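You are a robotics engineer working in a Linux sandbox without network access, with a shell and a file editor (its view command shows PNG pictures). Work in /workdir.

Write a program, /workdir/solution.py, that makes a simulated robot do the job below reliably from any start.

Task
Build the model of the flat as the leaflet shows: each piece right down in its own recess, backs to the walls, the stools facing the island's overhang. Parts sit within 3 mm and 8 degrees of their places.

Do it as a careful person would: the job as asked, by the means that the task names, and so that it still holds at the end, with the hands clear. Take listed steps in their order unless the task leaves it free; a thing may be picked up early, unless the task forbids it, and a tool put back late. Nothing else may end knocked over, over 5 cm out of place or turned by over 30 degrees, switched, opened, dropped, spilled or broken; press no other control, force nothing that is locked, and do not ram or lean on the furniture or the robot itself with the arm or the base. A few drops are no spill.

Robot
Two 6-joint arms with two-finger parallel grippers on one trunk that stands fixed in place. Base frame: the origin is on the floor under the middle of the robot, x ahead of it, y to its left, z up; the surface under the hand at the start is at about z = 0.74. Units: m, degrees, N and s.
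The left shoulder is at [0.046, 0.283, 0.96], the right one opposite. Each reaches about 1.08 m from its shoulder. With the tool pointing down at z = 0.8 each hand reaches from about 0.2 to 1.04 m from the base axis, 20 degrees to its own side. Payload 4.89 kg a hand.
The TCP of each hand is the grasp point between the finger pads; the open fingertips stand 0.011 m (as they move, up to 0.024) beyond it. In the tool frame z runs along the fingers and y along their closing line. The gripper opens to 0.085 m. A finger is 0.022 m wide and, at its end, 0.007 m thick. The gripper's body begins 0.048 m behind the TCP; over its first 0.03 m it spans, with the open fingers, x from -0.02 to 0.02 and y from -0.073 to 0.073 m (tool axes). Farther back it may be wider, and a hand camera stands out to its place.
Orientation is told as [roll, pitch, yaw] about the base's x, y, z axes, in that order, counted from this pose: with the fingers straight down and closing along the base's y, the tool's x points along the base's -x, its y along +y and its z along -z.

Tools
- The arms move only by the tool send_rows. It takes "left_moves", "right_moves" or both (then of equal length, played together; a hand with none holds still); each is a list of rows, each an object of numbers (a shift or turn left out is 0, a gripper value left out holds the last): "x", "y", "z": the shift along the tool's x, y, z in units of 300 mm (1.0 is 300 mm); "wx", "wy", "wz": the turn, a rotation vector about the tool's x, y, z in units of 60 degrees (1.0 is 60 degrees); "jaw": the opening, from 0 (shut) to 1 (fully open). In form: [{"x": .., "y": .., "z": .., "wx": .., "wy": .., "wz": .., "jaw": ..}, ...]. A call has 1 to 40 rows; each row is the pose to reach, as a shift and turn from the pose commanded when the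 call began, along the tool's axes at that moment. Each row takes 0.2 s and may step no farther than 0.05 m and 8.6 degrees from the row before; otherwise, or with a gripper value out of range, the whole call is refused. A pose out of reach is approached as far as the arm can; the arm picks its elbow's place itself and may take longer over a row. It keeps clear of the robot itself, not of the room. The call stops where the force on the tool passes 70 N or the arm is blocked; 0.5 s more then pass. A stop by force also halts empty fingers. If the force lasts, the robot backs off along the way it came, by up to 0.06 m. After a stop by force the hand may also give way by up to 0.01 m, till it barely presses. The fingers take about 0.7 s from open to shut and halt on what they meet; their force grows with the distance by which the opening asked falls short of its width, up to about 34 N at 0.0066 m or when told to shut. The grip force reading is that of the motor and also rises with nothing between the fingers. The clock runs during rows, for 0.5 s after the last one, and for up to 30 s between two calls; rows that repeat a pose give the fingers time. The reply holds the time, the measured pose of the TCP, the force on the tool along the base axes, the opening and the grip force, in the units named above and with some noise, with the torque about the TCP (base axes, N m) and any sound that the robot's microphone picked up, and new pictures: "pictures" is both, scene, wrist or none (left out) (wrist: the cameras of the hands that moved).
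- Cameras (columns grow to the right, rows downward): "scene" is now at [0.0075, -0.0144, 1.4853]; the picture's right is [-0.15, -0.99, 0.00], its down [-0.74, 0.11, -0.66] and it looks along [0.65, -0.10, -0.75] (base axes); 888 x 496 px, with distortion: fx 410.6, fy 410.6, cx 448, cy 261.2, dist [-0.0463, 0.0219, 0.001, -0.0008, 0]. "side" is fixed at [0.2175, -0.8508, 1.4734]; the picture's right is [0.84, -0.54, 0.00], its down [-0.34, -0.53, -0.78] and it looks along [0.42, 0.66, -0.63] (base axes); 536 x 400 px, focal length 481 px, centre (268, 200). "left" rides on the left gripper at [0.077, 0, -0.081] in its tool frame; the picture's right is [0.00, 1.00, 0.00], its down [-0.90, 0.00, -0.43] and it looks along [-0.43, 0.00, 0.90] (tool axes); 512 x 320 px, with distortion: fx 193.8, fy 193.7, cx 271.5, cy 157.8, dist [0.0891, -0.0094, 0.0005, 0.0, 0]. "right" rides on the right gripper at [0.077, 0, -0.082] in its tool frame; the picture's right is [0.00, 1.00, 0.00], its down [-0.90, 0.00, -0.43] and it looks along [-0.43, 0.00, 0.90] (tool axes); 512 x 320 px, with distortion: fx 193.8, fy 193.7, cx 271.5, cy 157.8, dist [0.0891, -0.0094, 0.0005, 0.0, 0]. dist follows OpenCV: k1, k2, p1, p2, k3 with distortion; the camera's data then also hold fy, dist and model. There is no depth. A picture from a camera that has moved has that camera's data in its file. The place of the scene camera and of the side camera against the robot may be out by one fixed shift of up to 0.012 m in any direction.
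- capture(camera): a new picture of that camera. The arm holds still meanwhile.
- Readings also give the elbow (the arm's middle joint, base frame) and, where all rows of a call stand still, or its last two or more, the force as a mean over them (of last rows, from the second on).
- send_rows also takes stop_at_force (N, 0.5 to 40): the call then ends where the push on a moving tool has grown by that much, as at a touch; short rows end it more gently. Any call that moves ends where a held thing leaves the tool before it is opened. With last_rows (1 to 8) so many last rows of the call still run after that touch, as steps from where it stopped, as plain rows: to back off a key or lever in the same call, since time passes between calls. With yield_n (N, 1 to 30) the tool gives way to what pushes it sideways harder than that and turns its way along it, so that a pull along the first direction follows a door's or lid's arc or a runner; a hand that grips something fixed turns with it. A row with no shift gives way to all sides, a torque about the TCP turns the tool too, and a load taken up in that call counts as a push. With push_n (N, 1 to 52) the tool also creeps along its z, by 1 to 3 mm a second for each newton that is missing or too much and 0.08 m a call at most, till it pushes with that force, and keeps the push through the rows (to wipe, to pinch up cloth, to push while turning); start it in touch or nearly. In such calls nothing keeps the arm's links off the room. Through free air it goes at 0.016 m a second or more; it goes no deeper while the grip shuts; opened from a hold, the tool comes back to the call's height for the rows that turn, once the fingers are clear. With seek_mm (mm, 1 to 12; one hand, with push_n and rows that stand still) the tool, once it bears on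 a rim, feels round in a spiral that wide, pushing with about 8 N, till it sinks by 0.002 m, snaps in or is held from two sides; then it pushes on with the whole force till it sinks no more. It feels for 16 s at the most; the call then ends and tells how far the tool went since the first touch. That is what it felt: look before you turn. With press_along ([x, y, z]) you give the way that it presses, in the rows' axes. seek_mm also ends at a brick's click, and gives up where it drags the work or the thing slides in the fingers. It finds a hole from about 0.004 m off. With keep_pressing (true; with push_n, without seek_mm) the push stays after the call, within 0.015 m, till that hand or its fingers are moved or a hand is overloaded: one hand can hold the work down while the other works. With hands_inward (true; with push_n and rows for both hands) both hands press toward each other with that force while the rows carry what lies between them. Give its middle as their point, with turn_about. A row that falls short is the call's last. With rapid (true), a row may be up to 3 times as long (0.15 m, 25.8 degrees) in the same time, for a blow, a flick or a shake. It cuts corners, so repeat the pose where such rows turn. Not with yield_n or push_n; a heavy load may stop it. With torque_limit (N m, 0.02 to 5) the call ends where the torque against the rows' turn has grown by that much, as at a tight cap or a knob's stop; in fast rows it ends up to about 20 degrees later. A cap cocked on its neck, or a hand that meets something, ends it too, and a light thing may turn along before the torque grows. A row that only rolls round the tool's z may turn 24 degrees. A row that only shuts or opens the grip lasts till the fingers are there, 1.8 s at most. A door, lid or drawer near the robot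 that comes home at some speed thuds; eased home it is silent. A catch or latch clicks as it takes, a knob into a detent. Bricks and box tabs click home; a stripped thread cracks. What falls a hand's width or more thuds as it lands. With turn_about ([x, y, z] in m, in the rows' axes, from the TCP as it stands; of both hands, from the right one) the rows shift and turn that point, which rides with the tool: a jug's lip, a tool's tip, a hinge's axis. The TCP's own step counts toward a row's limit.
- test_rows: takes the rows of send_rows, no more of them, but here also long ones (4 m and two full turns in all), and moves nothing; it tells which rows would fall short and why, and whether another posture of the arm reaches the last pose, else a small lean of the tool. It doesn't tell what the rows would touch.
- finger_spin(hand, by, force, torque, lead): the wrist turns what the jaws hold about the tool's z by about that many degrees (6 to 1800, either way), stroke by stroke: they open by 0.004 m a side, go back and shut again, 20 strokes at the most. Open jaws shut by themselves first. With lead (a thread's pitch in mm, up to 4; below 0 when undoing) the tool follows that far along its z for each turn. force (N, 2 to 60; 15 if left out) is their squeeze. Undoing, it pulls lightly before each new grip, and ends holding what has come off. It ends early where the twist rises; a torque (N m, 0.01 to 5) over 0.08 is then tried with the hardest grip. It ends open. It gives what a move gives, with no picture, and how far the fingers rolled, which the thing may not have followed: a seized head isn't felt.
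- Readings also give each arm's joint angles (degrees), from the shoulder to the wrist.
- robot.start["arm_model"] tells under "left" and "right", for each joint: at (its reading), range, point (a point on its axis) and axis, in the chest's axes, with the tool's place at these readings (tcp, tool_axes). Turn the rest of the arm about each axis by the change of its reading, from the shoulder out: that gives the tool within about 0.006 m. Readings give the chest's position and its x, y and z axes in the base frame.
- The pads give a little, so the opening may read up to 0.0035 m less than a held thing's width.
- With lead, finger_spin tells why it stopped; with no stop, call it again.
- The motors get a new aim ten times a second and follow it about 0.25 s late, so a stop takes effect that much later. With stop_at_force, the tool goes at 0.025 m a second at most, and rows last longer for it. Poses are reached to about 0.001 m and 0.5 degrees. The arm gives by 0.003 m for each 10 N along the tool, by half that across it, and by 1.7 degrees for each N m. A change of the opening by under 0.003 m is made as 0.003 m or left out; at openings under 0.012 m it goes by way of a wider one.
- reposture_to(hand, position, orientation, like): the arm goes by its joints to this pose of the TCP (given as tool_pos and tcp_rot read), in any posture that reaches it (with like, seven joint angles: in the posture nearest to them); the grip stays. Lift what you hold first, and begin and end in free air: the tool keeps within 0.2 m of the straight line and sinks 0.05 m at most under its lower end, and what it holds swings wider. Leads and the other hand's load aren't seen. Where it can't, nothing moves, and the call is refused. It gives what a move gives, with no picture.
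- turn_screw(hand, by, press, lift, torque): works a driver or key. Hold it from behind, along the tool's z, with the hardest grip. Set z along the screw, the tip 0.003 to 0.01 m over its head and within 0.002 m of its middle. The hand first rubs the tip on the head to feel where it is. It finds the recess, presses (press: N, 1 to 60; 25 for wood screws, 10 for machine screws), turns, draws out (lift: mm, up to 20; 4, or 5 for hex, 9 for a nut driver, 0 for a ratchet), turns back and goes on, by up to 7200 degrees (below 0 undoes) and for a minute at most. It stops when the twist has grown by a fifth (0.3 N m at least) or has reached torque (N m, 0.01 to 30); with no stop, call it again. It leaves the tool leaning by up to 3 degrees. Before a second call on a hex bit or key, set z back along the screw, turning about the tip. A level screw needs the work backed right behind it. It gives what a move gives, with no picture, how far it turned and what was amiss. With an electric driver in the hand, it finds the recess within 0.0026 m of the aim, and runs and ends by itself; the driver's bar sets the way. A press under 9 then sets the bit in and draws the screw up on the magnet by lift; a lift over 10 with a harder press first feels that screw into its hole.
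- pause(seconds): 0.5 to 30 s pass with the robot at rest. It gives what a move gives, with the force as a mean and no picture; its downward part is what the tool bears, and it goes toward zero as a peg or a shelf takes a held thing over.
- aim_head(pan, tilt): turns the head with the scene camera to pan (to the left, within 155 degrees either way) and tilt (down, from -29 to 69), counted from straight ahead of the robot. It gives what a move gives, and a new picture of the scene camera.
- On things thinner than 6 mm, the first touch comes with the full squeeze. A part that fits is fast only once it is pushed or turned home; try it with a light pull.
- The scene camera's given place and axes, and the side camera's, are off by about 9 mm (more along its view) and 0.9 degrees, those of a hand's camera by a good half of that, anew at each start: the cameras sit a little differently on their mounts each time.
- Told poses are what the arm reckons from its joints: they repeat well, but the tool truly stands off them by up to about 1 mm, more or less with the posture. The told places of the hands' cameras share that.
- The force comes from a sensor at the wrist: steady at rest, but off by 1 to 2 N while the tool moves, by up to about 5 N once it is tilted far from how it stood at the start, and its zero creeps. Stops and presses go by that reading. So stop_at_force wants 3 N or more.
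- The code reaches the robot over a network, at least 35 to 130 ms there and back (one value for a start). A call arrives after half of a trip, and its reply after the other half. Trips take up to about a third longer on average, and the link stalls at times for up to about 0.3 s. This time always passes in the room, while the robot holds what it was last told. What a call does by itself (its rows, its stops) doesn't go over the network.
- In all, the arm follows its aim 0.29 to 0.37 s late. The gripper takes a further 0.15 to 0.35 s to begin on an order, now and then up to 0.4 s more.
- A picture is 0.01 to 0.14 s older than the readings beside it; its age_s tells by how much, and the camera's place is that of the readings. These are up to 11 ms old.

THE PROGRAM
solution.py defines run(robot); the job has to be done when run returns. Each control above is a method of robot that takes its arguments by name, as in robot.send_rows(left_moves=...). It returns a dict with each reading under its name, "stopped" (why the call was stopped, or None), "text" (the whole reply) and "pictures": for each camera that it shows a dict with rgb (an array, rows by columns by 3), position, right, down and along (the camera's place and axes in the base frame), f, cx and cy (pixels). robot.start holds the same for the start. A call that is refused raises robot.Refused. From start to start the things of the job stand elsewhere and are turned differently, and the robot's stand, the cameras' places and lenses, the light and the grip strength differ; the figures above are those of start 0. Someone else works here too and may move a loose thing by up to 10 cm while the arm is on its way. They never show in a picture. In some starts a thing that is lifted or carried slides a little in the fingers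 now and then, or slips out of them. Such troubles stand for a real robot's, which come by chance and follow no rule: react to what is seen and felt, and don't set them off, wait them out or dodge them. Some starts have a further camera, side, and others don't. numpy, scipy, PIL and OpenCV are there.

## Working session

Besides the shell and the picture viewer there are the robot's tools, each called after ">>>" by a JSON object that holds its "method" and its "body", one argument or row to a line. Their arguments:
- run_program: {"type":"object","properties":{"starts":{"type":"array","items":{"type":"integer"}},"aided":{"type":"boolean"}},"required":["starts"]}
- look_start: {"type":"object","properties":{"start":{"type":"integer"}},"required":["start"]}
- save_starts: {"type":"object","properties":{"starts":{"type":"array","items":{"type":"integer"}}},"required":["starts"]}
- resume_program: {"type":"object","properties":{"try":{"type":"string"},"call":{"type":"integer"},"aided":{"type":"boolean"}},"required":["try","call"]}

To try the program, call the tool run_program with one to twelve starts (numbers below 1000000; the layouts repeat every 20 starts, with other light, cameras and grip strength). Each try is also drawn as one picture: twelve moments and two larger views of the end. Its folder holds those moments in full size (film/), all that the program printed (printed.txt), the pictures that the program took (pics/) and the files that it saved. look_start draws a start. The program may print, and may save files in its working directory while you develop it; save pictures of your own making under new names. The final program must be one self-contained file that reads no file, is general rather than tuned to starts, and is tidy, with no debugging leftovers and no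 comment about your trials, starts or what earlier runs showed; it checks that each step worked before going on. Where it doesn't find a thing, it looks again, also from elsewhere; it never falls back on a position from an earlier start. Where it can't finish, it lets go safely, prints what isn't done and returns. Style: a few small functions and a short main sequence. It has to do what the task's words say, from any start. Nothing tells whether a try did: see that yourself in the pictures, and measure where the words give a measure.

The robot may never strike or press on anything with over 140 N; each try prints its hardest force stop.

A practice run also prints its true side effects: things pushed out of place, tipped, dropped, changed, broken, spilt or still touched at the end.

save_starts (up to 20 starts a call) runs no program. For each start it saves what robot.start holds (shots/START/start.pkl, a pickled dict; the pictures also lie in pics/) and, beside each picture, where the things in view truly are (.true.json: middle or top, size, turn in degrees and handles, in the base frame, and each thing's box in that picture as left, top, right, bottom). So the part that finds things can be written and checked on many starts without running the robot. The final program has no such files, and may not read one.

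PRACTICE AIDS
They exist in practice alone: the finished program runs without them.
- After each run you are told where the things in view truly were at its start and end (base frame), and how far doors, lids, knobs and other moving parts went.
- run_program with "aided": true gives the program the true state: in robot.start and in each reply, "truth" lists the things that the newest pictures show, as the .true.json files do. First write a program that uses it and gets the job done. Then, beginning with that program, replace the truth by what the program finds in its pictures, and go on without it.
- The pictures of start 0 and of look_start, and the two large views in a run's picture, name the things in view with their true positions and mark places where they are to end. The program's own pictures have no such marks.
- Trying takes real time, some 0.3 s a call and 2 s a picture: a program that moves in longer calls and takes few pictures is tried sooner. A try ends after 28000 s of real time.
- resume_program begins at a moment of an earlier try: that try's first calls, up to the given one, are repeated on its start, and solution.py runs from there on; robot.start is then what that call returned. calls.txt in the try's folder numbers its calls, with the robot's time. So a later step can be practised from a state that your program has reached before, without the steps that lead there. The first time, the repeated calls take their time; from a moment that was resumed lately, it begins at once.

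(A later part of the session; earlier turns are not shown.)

View /workdir/runs/030_start136/film.png

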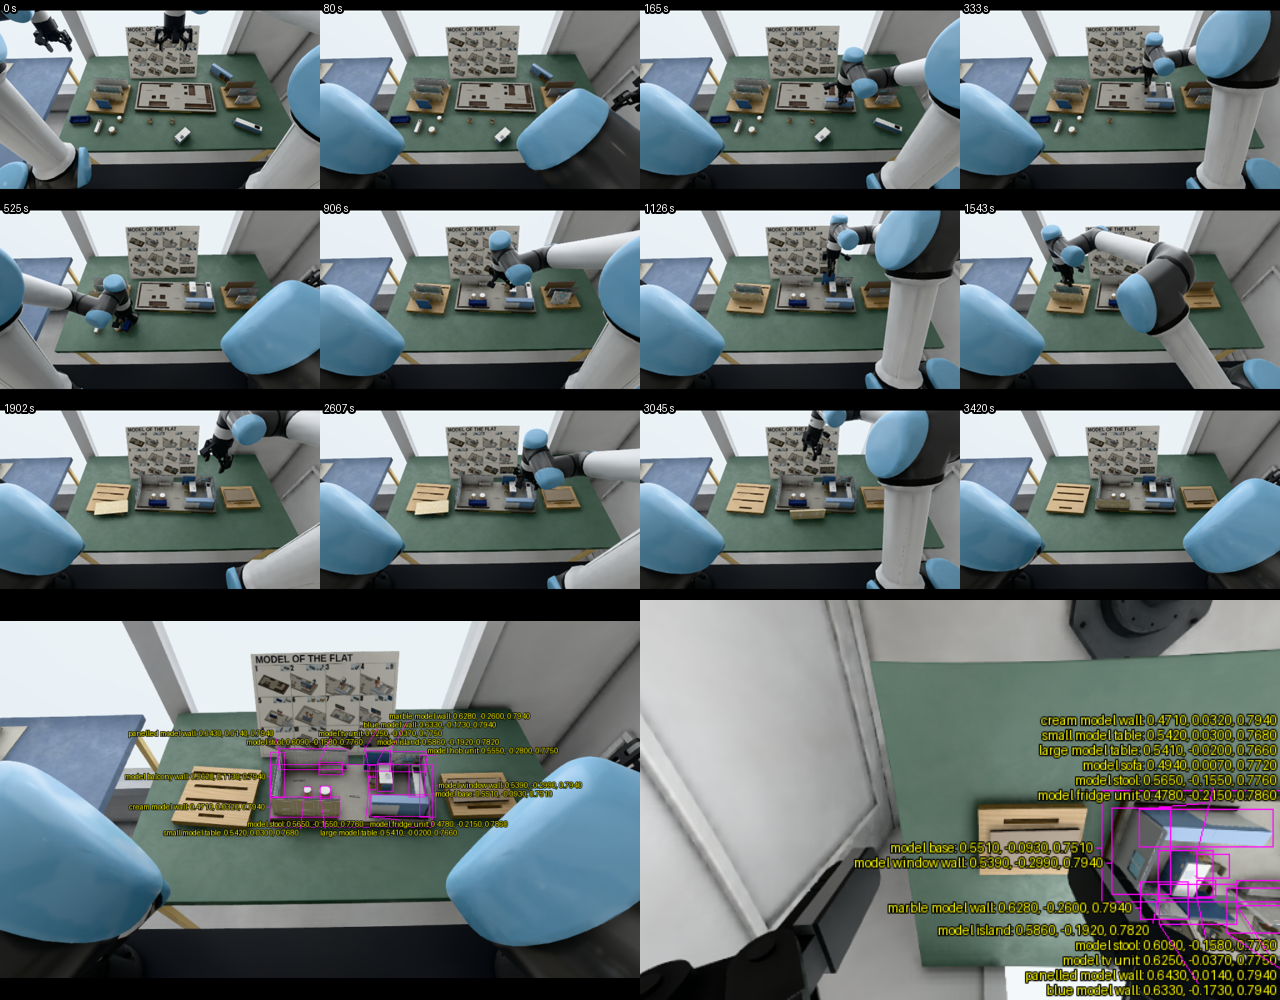

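```bash
cd /workdir; cat src/a_geometry.py src/b_kit.py src/c_a_vision.py
```

```text
"""Builds the model flat. Lengths are in mm, angles in degrees, poses are 4x4 matrices in the robot's base frame."""
from contextlib import suppress
from dataclasses import dataclass
from functools import cached_property
from itertools import product

import cv2
import numpy as np
from numpy.linalg import inv, norm
from scipy.spatial import ConvexHull
from scipy.spatial.transform import Rotation

RANDOM = np.random.default_rng(0)


class Trouble(Exception):
    """A step did not work out."""


class Lost(Trouble):
    """A piece is nowhere to be seen."""


# ---------------------------------------------------------------- geometry

def frame(x=0.0, y=0.0, z=0.0, roll=0.0, pitch=0.0, yaw=0.0):
    """A pose from its coordinates; arrays of coordinates give a stack of poses."""
    values = np.stack(np.broadcast_arrays(x, y, z, roll, pitch, yaw), -1).astype(float)
    pose = np.tile(np.eye(4), values.shape[:-1] + (1, 1))
    pose[..., :3, :3] = Rotation.from_euler("xyz", values[..., 3:].reshape(-1, 3), degrees=True).as_matrix().reshape(pose[..., :3, :3].shape)
    pose[..., :3, 3] = values[..., :3]
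    return pose


def coords(pose):
    return np.r_[pose[:3, 3], Rotation.from_matrix(pose[:3, :3]).as_euler("xyz", degrees=True)]


def carry(pose, points):
    moved = np.atleast_2d(points) @ np.swapaxes(pose[..., :3, :3], -1, -2) + pose[..., None, :3, 3]
    return moved if np.ndim(points) > 1 else moved[..., 0, :]


def unit(v):
    return v / np.maximum(norm(v, axis=-1, keepdims=True), 1e-9)


def tilt(pose):
    return np.degrees(np.arccos(np.clip(pose[..., 2, 2], -1, 1)))


def at_height(pose, z):
    return frame(z=z - pose[..., 2, 3]) @ pose


def span(low, high, step):
    return np.arange(low, high + step / 2, step)


def wrap(angle):
    return (angle + 180) % 360 - 180


def grid(*axes):
    return np.stack(np.meshgrid(*axes, indexing="ij"), -1).reshape(-1, len(axes))


def in_parts(function, items, size):
    """Applies the function to so many items at a time, which keeps the arrays small."""
    return np.concatenate([function(part) for part in np.array_split(items, 1 + len(items) // size)])


def spaced(length, step):
    n = max(1, round(length / step))
    return (np.arange(n) + 0.5) / n


def box(colour, x0, x1, y0, y1, z0, z1, radius=0.0):
    return colour, np.array([[x0, y0], [x1, y0], [x1, y1], [x0, y1]], float), z0, z1, radius


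def disc(colour, radius, z0, z1):
    a = np.arange(24) * np.pi / 12
    return colour, radius * np.c_[np.cos(a), np.sin(a)], z0, z1, 0.0


def bounds(parts):
    return np.array([[np.r_[outline.min(0), z0], np.r_[outline.max(0), z1]] for _, outline, z0, z1, _ in parts])


DIRECTIONS = frame(0, 0, 0, 0, np.degrees(np.arccos(1 - 2 * spaced(200, 1))), 137.5 * np.arange(200))[:, :3, 2]


class Shape:
    """A body made of upright convex prisms, with sample points along its edges."""

    def __init__(self, parts, step=2.0):
        self.parts = parts
        planes, self.first, edges = [], [], []
        up = np.array([0.0, 0, 1])
        for colour, outline, z0, z1, radius in parts:
            ring = np.c_[outline, np.zeros(len(outline))]
            out = np.cross(unit(np.roll(ring, -1, 0) - ring), up)
            self.first.append(len(planes))
            planes += [np.r_[n, n @ p] for n, p in zip(out, ring)] + [np.r_[up, z1], np.r_[-up, -z0]]
            for a, b, n, before in zip(ring, np.roll(ring, -1, 0), out, np.roll(out, 1, 0)):
                lines = [(a + z1 * up, b + z1 * up, n, up), (a + z0 * up, b + z0 * up, n, -up), (a + z0 * up, a + z1 * up, n, before)]
                trim = radius + 0.75 if len(ring) == 4 else 0
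                for p, q, n1, n2 in lines[:0 if colour == "glass" else 1 if z1 - z0 < 0.5 else 3 if len(ring) == 4 else 2]:
                    length, along = norm(q - p) - 2 * trim, unit(q - p)
                    if length > 0.5:
                        t = trim + length * spaced(length, step if length > 10 else step / 2)[:, None]
                        edges.append(np.c_[p + t * along - radius * (n1 + n2), np.tile(np.r_[along, n1, n2, radius, length / len(t)], (len(t), 1))])
        self.planes, self.edges = np.array(planes), np.vstack(edges)
        self.shrink = np.repeat([0.15 + 0.3 * p[4] for p in parts], np.diff(self.first + [len(planes)]))
        self.bounds = bounds(parts)
        self.low, self.high = self.bounds[:, 0].min(0), self.bounds[:, 1].max(0)
        self.middle, self.corners = (self.low + self.high) / 2, grid(*zip(self.low, self.high))

    @cached_property
    def skin(self):
        """Samples of the surface: their homogeneous points as columns, their colours, and the area that each shows toward each of DIRECTIONS."""
        size, faces = self.high - self.low, []
        step = np.sqrt(size @ np.roll(size, 1) / 300)
        for (colour, outline, *_), (low, high) in zip(self.parts, self.bounds):
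            for axis, side in product(range(3), (0, 1)):
                shares = grid(*([side] if i == axis else spaced(high[i] - low[i], step) for i in range(3)))
                normal, area = np.eye(3)[axis] * (2 * side - 1), np.prod(np.delete(high - low, axis)) / len(shares)
                if len(outline) > 4:
                    shares[:, :2] = 0.5 + (shares[:, :2] - 0.5) * np.sqrt(1 - 2 * (shares[:, 1::-1] - 0.5) ** 2)
                if area > step ** 2 / 40:
                    faces += [(at + 0.03 * normal, list(COLOURS).index(colour), area * normal) for at in low + shares * (high - low)]
        at, colour, area = map(np.array, zip(*faces))
        shown = np.array([np.maximum(area @ way, 0) * ~self.hides(at, at + 1000 * way, 0.15) for way in DIRECTIONS])
        keep = shown.any(0)
        return np.float32(np.insert(at[keep], 3, 1, 1).T), np.int32(colour[keep]), np.float32(shown[:, keep])

    def entries(self, starts, ends, grow=0.0):
        """For each line from start to end and each part, the share of the line after which it enters the part; 2 where it misses."""
        normals, offsets = self.planes[:, :3].T.astype(np.float32), (self.planes[:, 3] - self.shrink + grow).astype(np.float32)

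        def shares(lines):
            a, b = lines[:, :3] @ normals - offsets, lines[:, 3:] @ normals - offsets
            t = a / np.where(a == b, 1e-9, a - b)
            enter = np.maximum.reduceat(np.where(a > 0, np.where(b > 0, 2, t), 0), self.first, axis=1)
            leave = np.minimum.reduceat(np.where((a <= 0) & (b > 0), t, 1), self.first, axis=1)
            return np.where(enter < leave, enter, 2)

        return in_parts(shares, np.float32(np.concatenate(np.broadcast_arrays(starts, ends), -1)).reshape(-1, 6), 2000)

    def gap(self, points):
        """About how far each point lies outside the bounding box; negative inside."""
        return np.maximum(self.low - points, points - self.high).max(-1)

    def hides(self, points, eye, grow=0.0):
        return (self.entries(points, eye, grow) < 2).any(1)

    def outline(self, eye):
        """The edge samples that show from the eye: their points, the stretch of edge that each stands for, and whether it is a mere crease."""
        at, along, n1, n2, radius, length = np.split(self.edges, [3, 6, 9, 12, 13], axis=1)
        look = unit(eye - at)
        facing = ((n1 * look).sum(1) > 0).astype(int) + ((n2 * look).sum(1) > 0)
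        side = unit(np.cross(along, look))
        at = at + radius * side * np.sign((side * (n1 + n2)).sum(1, keepdims=True))
        seen = np.where(radius[:, 0] > 0, facing == 1, facing > 0) & ~self.hides(at, eye)
        return at[seen], (along * length)[seen], facing[seen] == 2


def joined(shape, bodies, step):
    """One shape made of the given one and the (shape, pose) bodies that stand on it."""
    parts = [(colour, outline @ pose[:2, :2].T + pose[:2, 3], z0 + pose[2, 3], z1 + pose[2, 3], radius)
             for other, pose in bodies for colour, outline, z0, z1, radius in other.parts]
    return Shape(shape.parts + parts, step)


def cloud(boxes, step):
    """Points that fill the given boxes."""
    return np.vstack([grid(*(np.linspace(a, b, 2 + int((b - a) / step)) for a, b in zip(low, high))) for low, high in boxes])


def clearance(points, bodies):
    """The least gap between the points and (shape, pose) bodies."""
    return min((shape.gap(carry(inv(pose), points)).min() for shape, pose in bodies), default=99.0)


# ---------------------------------------------------------------- the kit and its leaflet

# Colours against the table's, in logarithms: red over green, blue over green and brightness; then how far the first two vary and shade lowers the third.
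COLOURS = {"green": (0, 0, 0.1, 0.045, 0.04, 0.9), "pale": (0.21, 0.05, 0.5, 0.035, 0.045, 0.55), "white": (0.19, 0.09, 0.65, 0.04, 0.05, 0.6),
           "blue": (0, 0.28, 0.4, 0.08, 0.06, 0.6), "slate": (-0.15, 0.39, 0.1, 0.15, 0.07, 0.75), "navy": (-0.2, 0.8, -0.6, 0.2, 0.16, 0.8),
           "wood": (0.35, -0.22, 0.2, 0.055, 0.13, 0.7), "taupe": (0.25, -0.02, 0.15, 0.04, 0.055, 0.55), "grey": (0.17, 0.14, 0, 0.035, 0.04, 0.3),
           "black": (0.18, 0.12, -1, 0.1, 0.1, 0.8), "cream": (0.26, -0.1, 0.4, 0.045, 0.08, 0.7), "tan": (0.34, -0.14, 0.1, 0.07, 0.12, 0.7),
           "floor": (0.38, -0.15, -0.5, 0.12, 0.22, 0.8), "glass": (-0.02, 0.14, 0.35, 0.07, 0.07, 0.6)}


def plinth(length, width):
    return box("wood", -length / 2, length / 2, -width / 2, width / 2, 0, 8)


def legs(half, top):
    return [box("wood", x - 1, x + 1, y - 1, y + 1, 8, top, 0.99) for x in (-half, half) for y in (-half, half)]


def wall(colour, length, *panes):
    glass = [box("glass", -half, half, -4.1, 4.1, low, high) for half, low, high in panes]
    return [box(colour, -length / 2, length / 2, -4, 4, 0, 80), box("grey", 1 - length / 2, length / 2 - 1, -3, 3, 79.8, 80.1), *glass]


# A piece's origin is under its middle, x runs along it and its front faces -y.
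SHAPES = {kind: Shape(parts) for kind, parts in {
    "fridge unit": [plinth(146, 24), box("blue", -73, 0, -12, 12, 8, 64), box("blue", 0, 73, -12, 12, 52, 64), box("white", 0, 73, 9.5, 12, 8, 52),
                    box("blue", 33.6, 37, -12, 10, 8, 52), box("blue", 70, 73, -12, 10, 8, 52)],
    "hob unit": [plinth(126, 24), box("blue", -63, 63, -12, 12, 8, 40.3), box("white", -63, 63, -12, 12, 40.3, 43),
                 box("black", -52, -28, -9, 9, 42.9, 43.3), box("black", -51, -29, -12.3, -11, 16, 38)],
    "island": [plinth(74, 36), box("blue", -36, 36, -18, 8, 8, 40.3), box("white", -37, 37, -18, 18, 40.3, 43),
               box("grey", -21.7, -3.9, -15.3, -2.2, 42.9, 43.3), box("wood", -13, -11, 0, 2, 43, 57, 0.99)],
    "stool": [plinth(18, 18), box("taupe", -8.8, 8.8, -8.8, 8.8, 28, 35, 2), box("taupe", -8.8, 8.8, 5, 9, 34, 44, 1.5), *legs(6, 28)],
    "sofa": [plinth(98, 32), box("navy", -49, 49, -16, 16, 8, 21, 1.5), box("navy", -49, 49, 7, 16, 21, 36, 3), box("navy", -49, -41, -16, 7, 21, 35, 3),
             box("navy", 41, 49, -16, 7, 21, 35, 3), box("navy", -40, 40, -14.5, 7, 21, 25.5, 2)],
    "tv unit": [plinth(70, 16), box("white", -35, 35, -8, 8, 8, 27), box("wood", -28, -22, 0, 6, 27, 43, 2.9)],
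    "small table": [plinth(22, 22), disc("white", 11, 26, 29), *legs(6, 26)],
    "large table": [plinth(30, 30), disc("white", 15, 22, 25), *legs(8.7, 22)],
    "panelled wall": wall("white", 198), "marble wall": wall("white", 96, (16, 49, 67)), "blue wall": wall("slate", 70),
    "window wall": wall("white", 158, (20, 49, 72)), "balcony wall": wall("white", 158, (62, 20, 71)),
    "brown wall": wall("tan", 160), "cream wall": wall("cream", 178),
}.items()}
for kind, shape in SHAPES.items():
    if kind.endswith("wall"):
        shape.edges = shape.edges[shape.edges[:, 2] != 80]  # the rim round the cap is too thin to measure by
CAP = Shape([box("grey", -30, 30, -1.5, 1.5, 79.8, 80.1)])
SIZE = {kind: shape.bounds[0, 1, :2] * 2 for kind, shape in SHAPES.items()}

# The leaflet's steps in order: each piece with the middle of its recess on the base and its turn there.
STEPS = [("fridge unit", 126, -66, 180), ("hob unit", 187, 15, -90), ("island", 98, 41, 90), ("stool", 62, 62, 90), ("stool", 62, 18, 90),
         ("sofa", -96, -62, 180), ("tv unit", -60, 70, 0), ("small table", -122, -16, 0), ("large table", -72, -14, 0),
         ("panelled wall", -111, 86, 0), ("marble wall", 162, 86, 0), ("blue wall", 75, 86, 0), ("window wall", 206, 0, -90),
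         ("balcony wall", -206, 0, 90), ("brown wall", 130, -86, 180), ("cream wall", -121, -86, 180)]

# Ways to take a piece from above: the turn of the hand against the piece and the height of the fingertips over its foot.
GRIPS = {"fridge unit": [(0, 40)], "hob unit": [(0, 20)], "island": [(0, 20), (90, 24)], "stool": [(90, 20)], "sofa": [(0, 12)],
         "tv unit": [(0, 12), (90, 12)], "small table": [(0, 13)], "large table": [(0, 12)], "brown wall": [(0, 65.5)]}
TABLE_Z, BASE_Z, RACKED_Z, RECESS_DEPTH = 740.0, 762.0, 752.0, 8.0


def is_wall(kind):
    return kind.endswith("wall")


def is_table(kind):
    return kind.endswith("table")


def like_turns(kind):
    """The turns about the upright after which a piece is the same again."""
    return (0, 180) if is_wall(kind) else (0, 90, 180, 270) if is_table(kind) else (0,)


def recess(kind, x, y, yaw):
    a, b = (SIZE[kind][::-1] if yaw % 180 else SIZE[kind]) / 2 + 0.4
    return box("floor", x - a, x + a, y - b, y + b, -0.4, 0)


RECESSES = [recess(*step) for step in STEPS]
BASE = Shape([box("pale", -220, 220, -102, 102, -0.45, -0.05), *RECESSES], 4.0)
BOARD = Shape([box("pale", -220, 220, -102, 102, -8, -0.05), box("floor", -220, 220, -102, 102, -22, -8), *RECESSES], 4.0)
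RACKS = {Shape([box("wood", -105, 105, -100, 100, 0, 22)], 6.0): {"blue wall": -75, "cream wall": -25, "balcony wall": 25, "panelled wall": 75},
         Shape([box("wood", -95, 95, -75, 75, 0, 22)], 6.0): {"marble wall": -50, "window wall": 0, "brown wall": 50}}
LEAFLET, STAND = (Shape([box("pale", -210, 210, 0, depth, -4, 0)], 6.0) for depth in (300, 192))
LEAFLET_SLOPE = 60.0


def tip_depth(width):
    """How far the fingertips stand beyond the grasp point."""
    return np.sqrt(57.15 ** 2 - (width / 2 - 5.3) ** 2) - 32.4


def hand_parts(width):
    """The fingers and palm in the hand's frame: z points to the wrist, y along the closing line, the camera is at -x."""
    gap, tip = width / 2, -tip_depth(width)
    parts = [box("black", -20, 20, -45, 45, 57, 80)]
    for y0, y1, x, z0, z1 in ((gap, gap + 7, 11, 0, 38), (gap + 6, gap + 13, 7, 2, 36), (gap + 2, gap + 20, 19, 37, 62), (gap / 2 + 6, gap / 2 + 52, 19, 60, 95)):
        parts += [box("black", -x, x, y0, y1, tip + z0, tip + z1), box("black", -x, x, -y1, -y0, tip + z0, tip + z1)]
    return parts


CAMERA_AND_WRIST = [box("black", -112, -40, -45, 45, 64, 130), box("black", -45, 55, -45, 45, 64, 180), box("black", -60, 60, -60, 60, 180, 300)]


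def hand_cloud(width):
    """Points that fill the hand with its camera and wrist."""
    return np.vstack([cloud(bounds(hand_parts(width)), 11), cloud(bounds(CAMERA_AND_WRIST), 24)])


# ---------------------------------------------------------------- measuring in pictures

PADS = frame(z=-12)


class View:
    """A picture with its camera. The mount corrects the camera's told place; covers are bodies that ride with it."""

    def __init__(self, picture, mount=np.eye(4)):
        self.rgb = picture["rgb"].astype(np.float32)
        self.told = np.eye(4)
        self.told[:3, :3] = Rotation.from_matrix(np.array([picture[k] for k in ("right", "down", "along")]).T).as_matrix()
        self.told[:3, 3] = 1000 * np.array(picture["position"])
        self.pose, self.hand, self.covers = self.told @ mount, None, []
        self.focal = np.array([picture["f"], picture.get("fy", picture["f"])])
        self.centre = np.array([picture["cx"], picture["cy"]])
        self.dist = np.array(picture.get("dist", np.zeros(5)), float)

    def pixels(self, points):
        """Projects points given in the camera's frame."""
        k1, k2, p1, p2, k3 = self.dist
        depth = np.maximum(points[..., 2], 1e-3)
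        x, y = points[..., 0] / depth, points[..., 1] / depth
        r = np.minimum(x * x + y * y, 4.0)
        g = 1 + r * (k1 + r * (k2 + r * k3))
        bent = np.stack([x * g + 2 * p1 * x * y + p2 * (r + 2 * x * x), y * g + p1 * (r + 2 * y * y) + 2 * p2 * x * y], -1)
        return bent * self.focal + self.centre

    def shows(self, points, others=()):
        """Tells which points lie in the picture and behind none of the other bodies."""
        uv = self.pixels(carry(inv(self.pose), points))
        seen = ((uv >= 3) & (uv <= np.array(self.rgb.shape[1::-1]) - 4)).all(1)
        for shape, pose in [*self.covers, *others]:
            if seen.any():
                seen[seen] = ~shape.hides(carry(inv(pose), points[seen]), (inv(pose) @ self.pose)[:3, 3], 1.0)
        return seen

    def edges(self, shape, pose, others=()):
        """The shape's edge samples that show: their points, pixels, stretches in pixels, and which are creases."""
        local = inv(self.pose) @ pose
        at, along, crease = shape.outline(inv(local)[:3, 3])
        seen = self.shows(carry(pose, at), others)
        uv = self.pixels(carry(local, at[seen]))
        return at[seen], uv, self.pixels(carry(local, (at + along)[seen])) - uv, crease[seen]


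def sample(image, uv, method=cv2.INTER_LINEAR):
    uv = uv.astype(np.float32)
    return cv2.remap(image, uv[..., 0], uv[..., 1], method, borderMode=cv2.BORDER_REPLICATE)


def match_edges(view, shape, pose, reach, others=()):
    """Finds for each edge sample the picture's edge within reach: points, pixels found, normals and weights."""
    at, uv, run, crease = view.edges(shape, pose, others)
    if not len(at):
        return at, uv, run, np.zeros(0), np.zeros(0)
    tangent = unit(run)
    normal = tangent[:, ::-1] * [-1, 1]
    steps = np.arange(-reach - 1, reach + 1.01, 0.25)
    profile = sum(sample(view.rgb, (uv + shift * tangent)[:, None] + steps[:, None] * normal[:, None], cv2.INTER_CUBIC) for shift in (-0.8, 0, 0.8)) / 3
    slope = norm(profile[:, 6:] - profile[:, :-6], axis=2)
    before, here, after, steps = slope[:, :-2], slope[:, 1:-1], slope[:, 2:], steps[4:-4]
    merit = np.where((here >= before) & (here > after), here * np.exp(-0.5 * (steps / reach) ** 2), 0)
    pick = np.arange(len(at)), merit.argmax(1)
    a, b, c = before[pick], here[pick], after[pick]
    offset = steps[pick[1]] + 0.125 * (a - c) / np.minimum(a - 2 * b + c, -1e-6)
    length = np.minimum(norm(run, axis=1) / 2, 1) * np.where(crease, 0.4, 1)
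    return at, uv + np.clip(offset, -reach, reach)[:, None] * normal, normal, length * (merit[pick] > 0) * np.clip((b - 8) / 30, 0, 1), length


def settle(views, matches, placings, x, spread, tolerance):
    """Robust Gauss-Newton steps on x, where placings(x) gives the body's pose in each camera. Returns x and the share of edges that agree."""
    def misses(x):
        return np.concatenate([((view.pixels(carry(local, m[0])) - m[1]) * m[2]).sum(1) for view, m, local in zip(views, matches, placings(x))])
    weight, length = (np.concatenate([m[i] for m in matches]) for i in (3, 4))
    for _ in range(3):
        miss = misses(x)
        slope = np.array([(misses(x + d) - miss) / 0.01 for d in 0.01 * np.eye(len(x))]).T
        w = weight / (1 + (miss / tolerance) ** 2)
        x = x - np.linalg.solve(slope.T @ (w[:, None] * slope) + np.diag(1 / np.square(spread)), slope.T @ (w * miss) + x / np.square(spread))
    return x, length[(np.abs(misses(x)) < 0.7) & (weight > 0)].sum() / (length.sum() + 3)


def fit(views, shape, pose, spread, reaches=(3, 2, 1.25, 1.25), others=()):
    """Draws a pose onto the pictures' edges. Spread tells how loose each of its six coordinates is."""
    x = np.zeros(6)
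    for reach in reaches:
        matches = [match_edges(view, shape, pose @ frame(*x), reach, others) for view in views]
        x, agree = settle(views, matches, lambda x: [inv(view.pose) @ pose @ frame(*x) for view in views], x, spread, reach / 3)
    return pose @ frame(*x), agree


def edge_strength(view, uv, tangent):
    """How clearly the picture has an edge along the tangent at these pixels, from 0 to 1."""
    shade = cv2.GaussianBlur(np.log(view.rgb + 25), (0, 0), 0.6)
    du, dv = (sample(cv2.Sobel(shade, -1, *order, scale=1 / 8), uv) for order in ((1, 0), (0, 1)))
    edge = np.maximum(norm(dv * tangent[:, :1] - du * tangent[:, 1:], axis=2) - norm(du * tangent[:, :1] + dv * tangent[:, 1:], axis=2), 0)
    return edge / (edge + 0.04)


def best_slide(view, points, score, moves):
    """Of these moves between the finger pads, the one after which the points' pixels score best; small moves are preferred."""
    uv = view.pixels(carry(inv(view.pose) @ view.hand @ PADS @ frame(*moves.T), points))
    merit = score(uv) - np.abs(moves) @ [0.02, 0, 0.005, 0, 0.005, 0.002]
    return moves[merit.argmax()], merit.max()


class Tracing:
    """A held piece's edges just as the picture taken at the grasp shows them, in the frame of the finger pads."""

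    def __init__(self, view, shape, held):
        local = inv(view.pose) @ view.hand @ held
        at, found, normal, weight, length = match_edges(view, shape, view.hand @ held, 1.5)
        clear = weight > 0.3 * length
        at, found, normal, weight = carry(local, at[clear]), found[clear], normal[clear], weight[clear]
        scale = at[:, 2:] / view.focal[0] * [1, 1, 0]
        at += np.insert(found - view.pixels(at), 2, 0, 1) * scale
        self.tangent, self.weight, back = normal[:, ::-1] * [1, -1], weight, inv(view.hand @ PADS) @ view.pose
        self.at, self.along = carry(back, at), (2 * weight[:, None] * np.insert(self.tangent, 2, 0, 1) * scale) @ back[:3, :3].T

    def outline(self, eye):
        return self.at, self.along, np.zeros(len(self.at), bool)


def fit_held(grasp, view, piece, held, others):
    """Measures furniture that may have slid and swung between the fingers since the grasp. A table, held by its round top, may also have spun."""
    tracing, pads = Tracing(grasp, piece.shape, held), view.hand @ PADS
    weight = tracing.weight * view.shows(carry(pads, tracing.at), others)

    def score(uv):
        return edge_strength(view, uv, tracing.tangent) @ weight / (weight.sum() + 1)

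    spin = 3 if is_table(piece.kind) else 0.3
    unmoved = fit([view], tracing, pads, [0.01, 0.3, 0.01, 0.01, 0.01, 0.3], (1.25,), others)[1]
    move = best_slide(view, tracing.at, score, grid(span(-2, 2, 1), [0], span(-16, 3, 0.5), [0], span(-14, 14, 1), [0]))[0]
    if is_table(piece.kind):
        move = best_slide(view, tracing.at, score, move + grid([0], [0], span(-1, 1, 0.5), [0], span(-8, 8, 1), span(-40, 40, 2)))[0]
    pose, agree = fit([view], tracing, pads @ frame(*move), [0.2, 0.3, 1, 0.05, 1, spin], (1.5, 1.25), others)
    note("   unmoved", round(unmoved, 2), round(agree, 2), coords(inv(pads) @ pose))
    return (inv(view.hand) @ pose @ inv(PADS) @ held, agree) if agree > unmoved + 0.1 else (held, unmoved)


def wall_end(shape, held):
    """Points at the end of a held wall that faces the camera: across the cap, across the foot, along the cap, and down the end."""
    side = np.sign(held[0, 0])
    across = [[x, y, z] for x, z in ((-1, 80), (0, 0)) for y in (-1.5, 0, 1.5)]
    points = np.array(across + [[x, 0, 80] for x in span(-9, -2, 1)] + [[0, 0, z] for z in range(8, 66, 6)])
    return (points + [shape.high[0], 0, 0]) * [-side, 1, 1]


def fit_held_wall(view, shape, held, lifted=True):
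    """Measures a wall, which the camera sees edge-on, by the end of its grey cap and, once lifted, by its foot against the dark slot."""
    def score(uv):
        def uneven(uv):
            return np.maximum(np.ptp(sample(view.rgb, uv), axis=1).max(1) - 20, 0) / 120

        rise = sample(view.rgb, uv[:, :6] - [0, 0.75], cv2.INTER_CUBIC) - sample(view.rgb, uv[:, :6] + [0, 0.75], cv2.INTER_CUBIC)
        cap, foot = (np.sqrt(np.maximum(step.mean(1).max(1), 0) / 60) for step in (rise[:, :3], -rise[:, 3:]))
        cap -= uneven(uv[:, 6:14])
        return (cap + foot) / 2 - uneven(uv[:, 14:]) if lifted else cap

    moves = grid([0], [0], span(-16, 4, 0.25), [0], span(-12, 12, 0.125), [0]) if lifted else grid(span(-6, 6, 0.1), *[[0]] * 5)
    move, merit = best_slide(view, carry(inv(PADS) @ held, wall_end(shape, held)), score, moves)
    pose = view.hand @ PADS @ frame(*move) @ inv(PADS) @ held
    return inv(view.hand) @ fit([view], shape, pose, [0.01, 0.5, 0.01, 0.2, 0.003, 0.3], (1.25, 1.25))[0], merit
```

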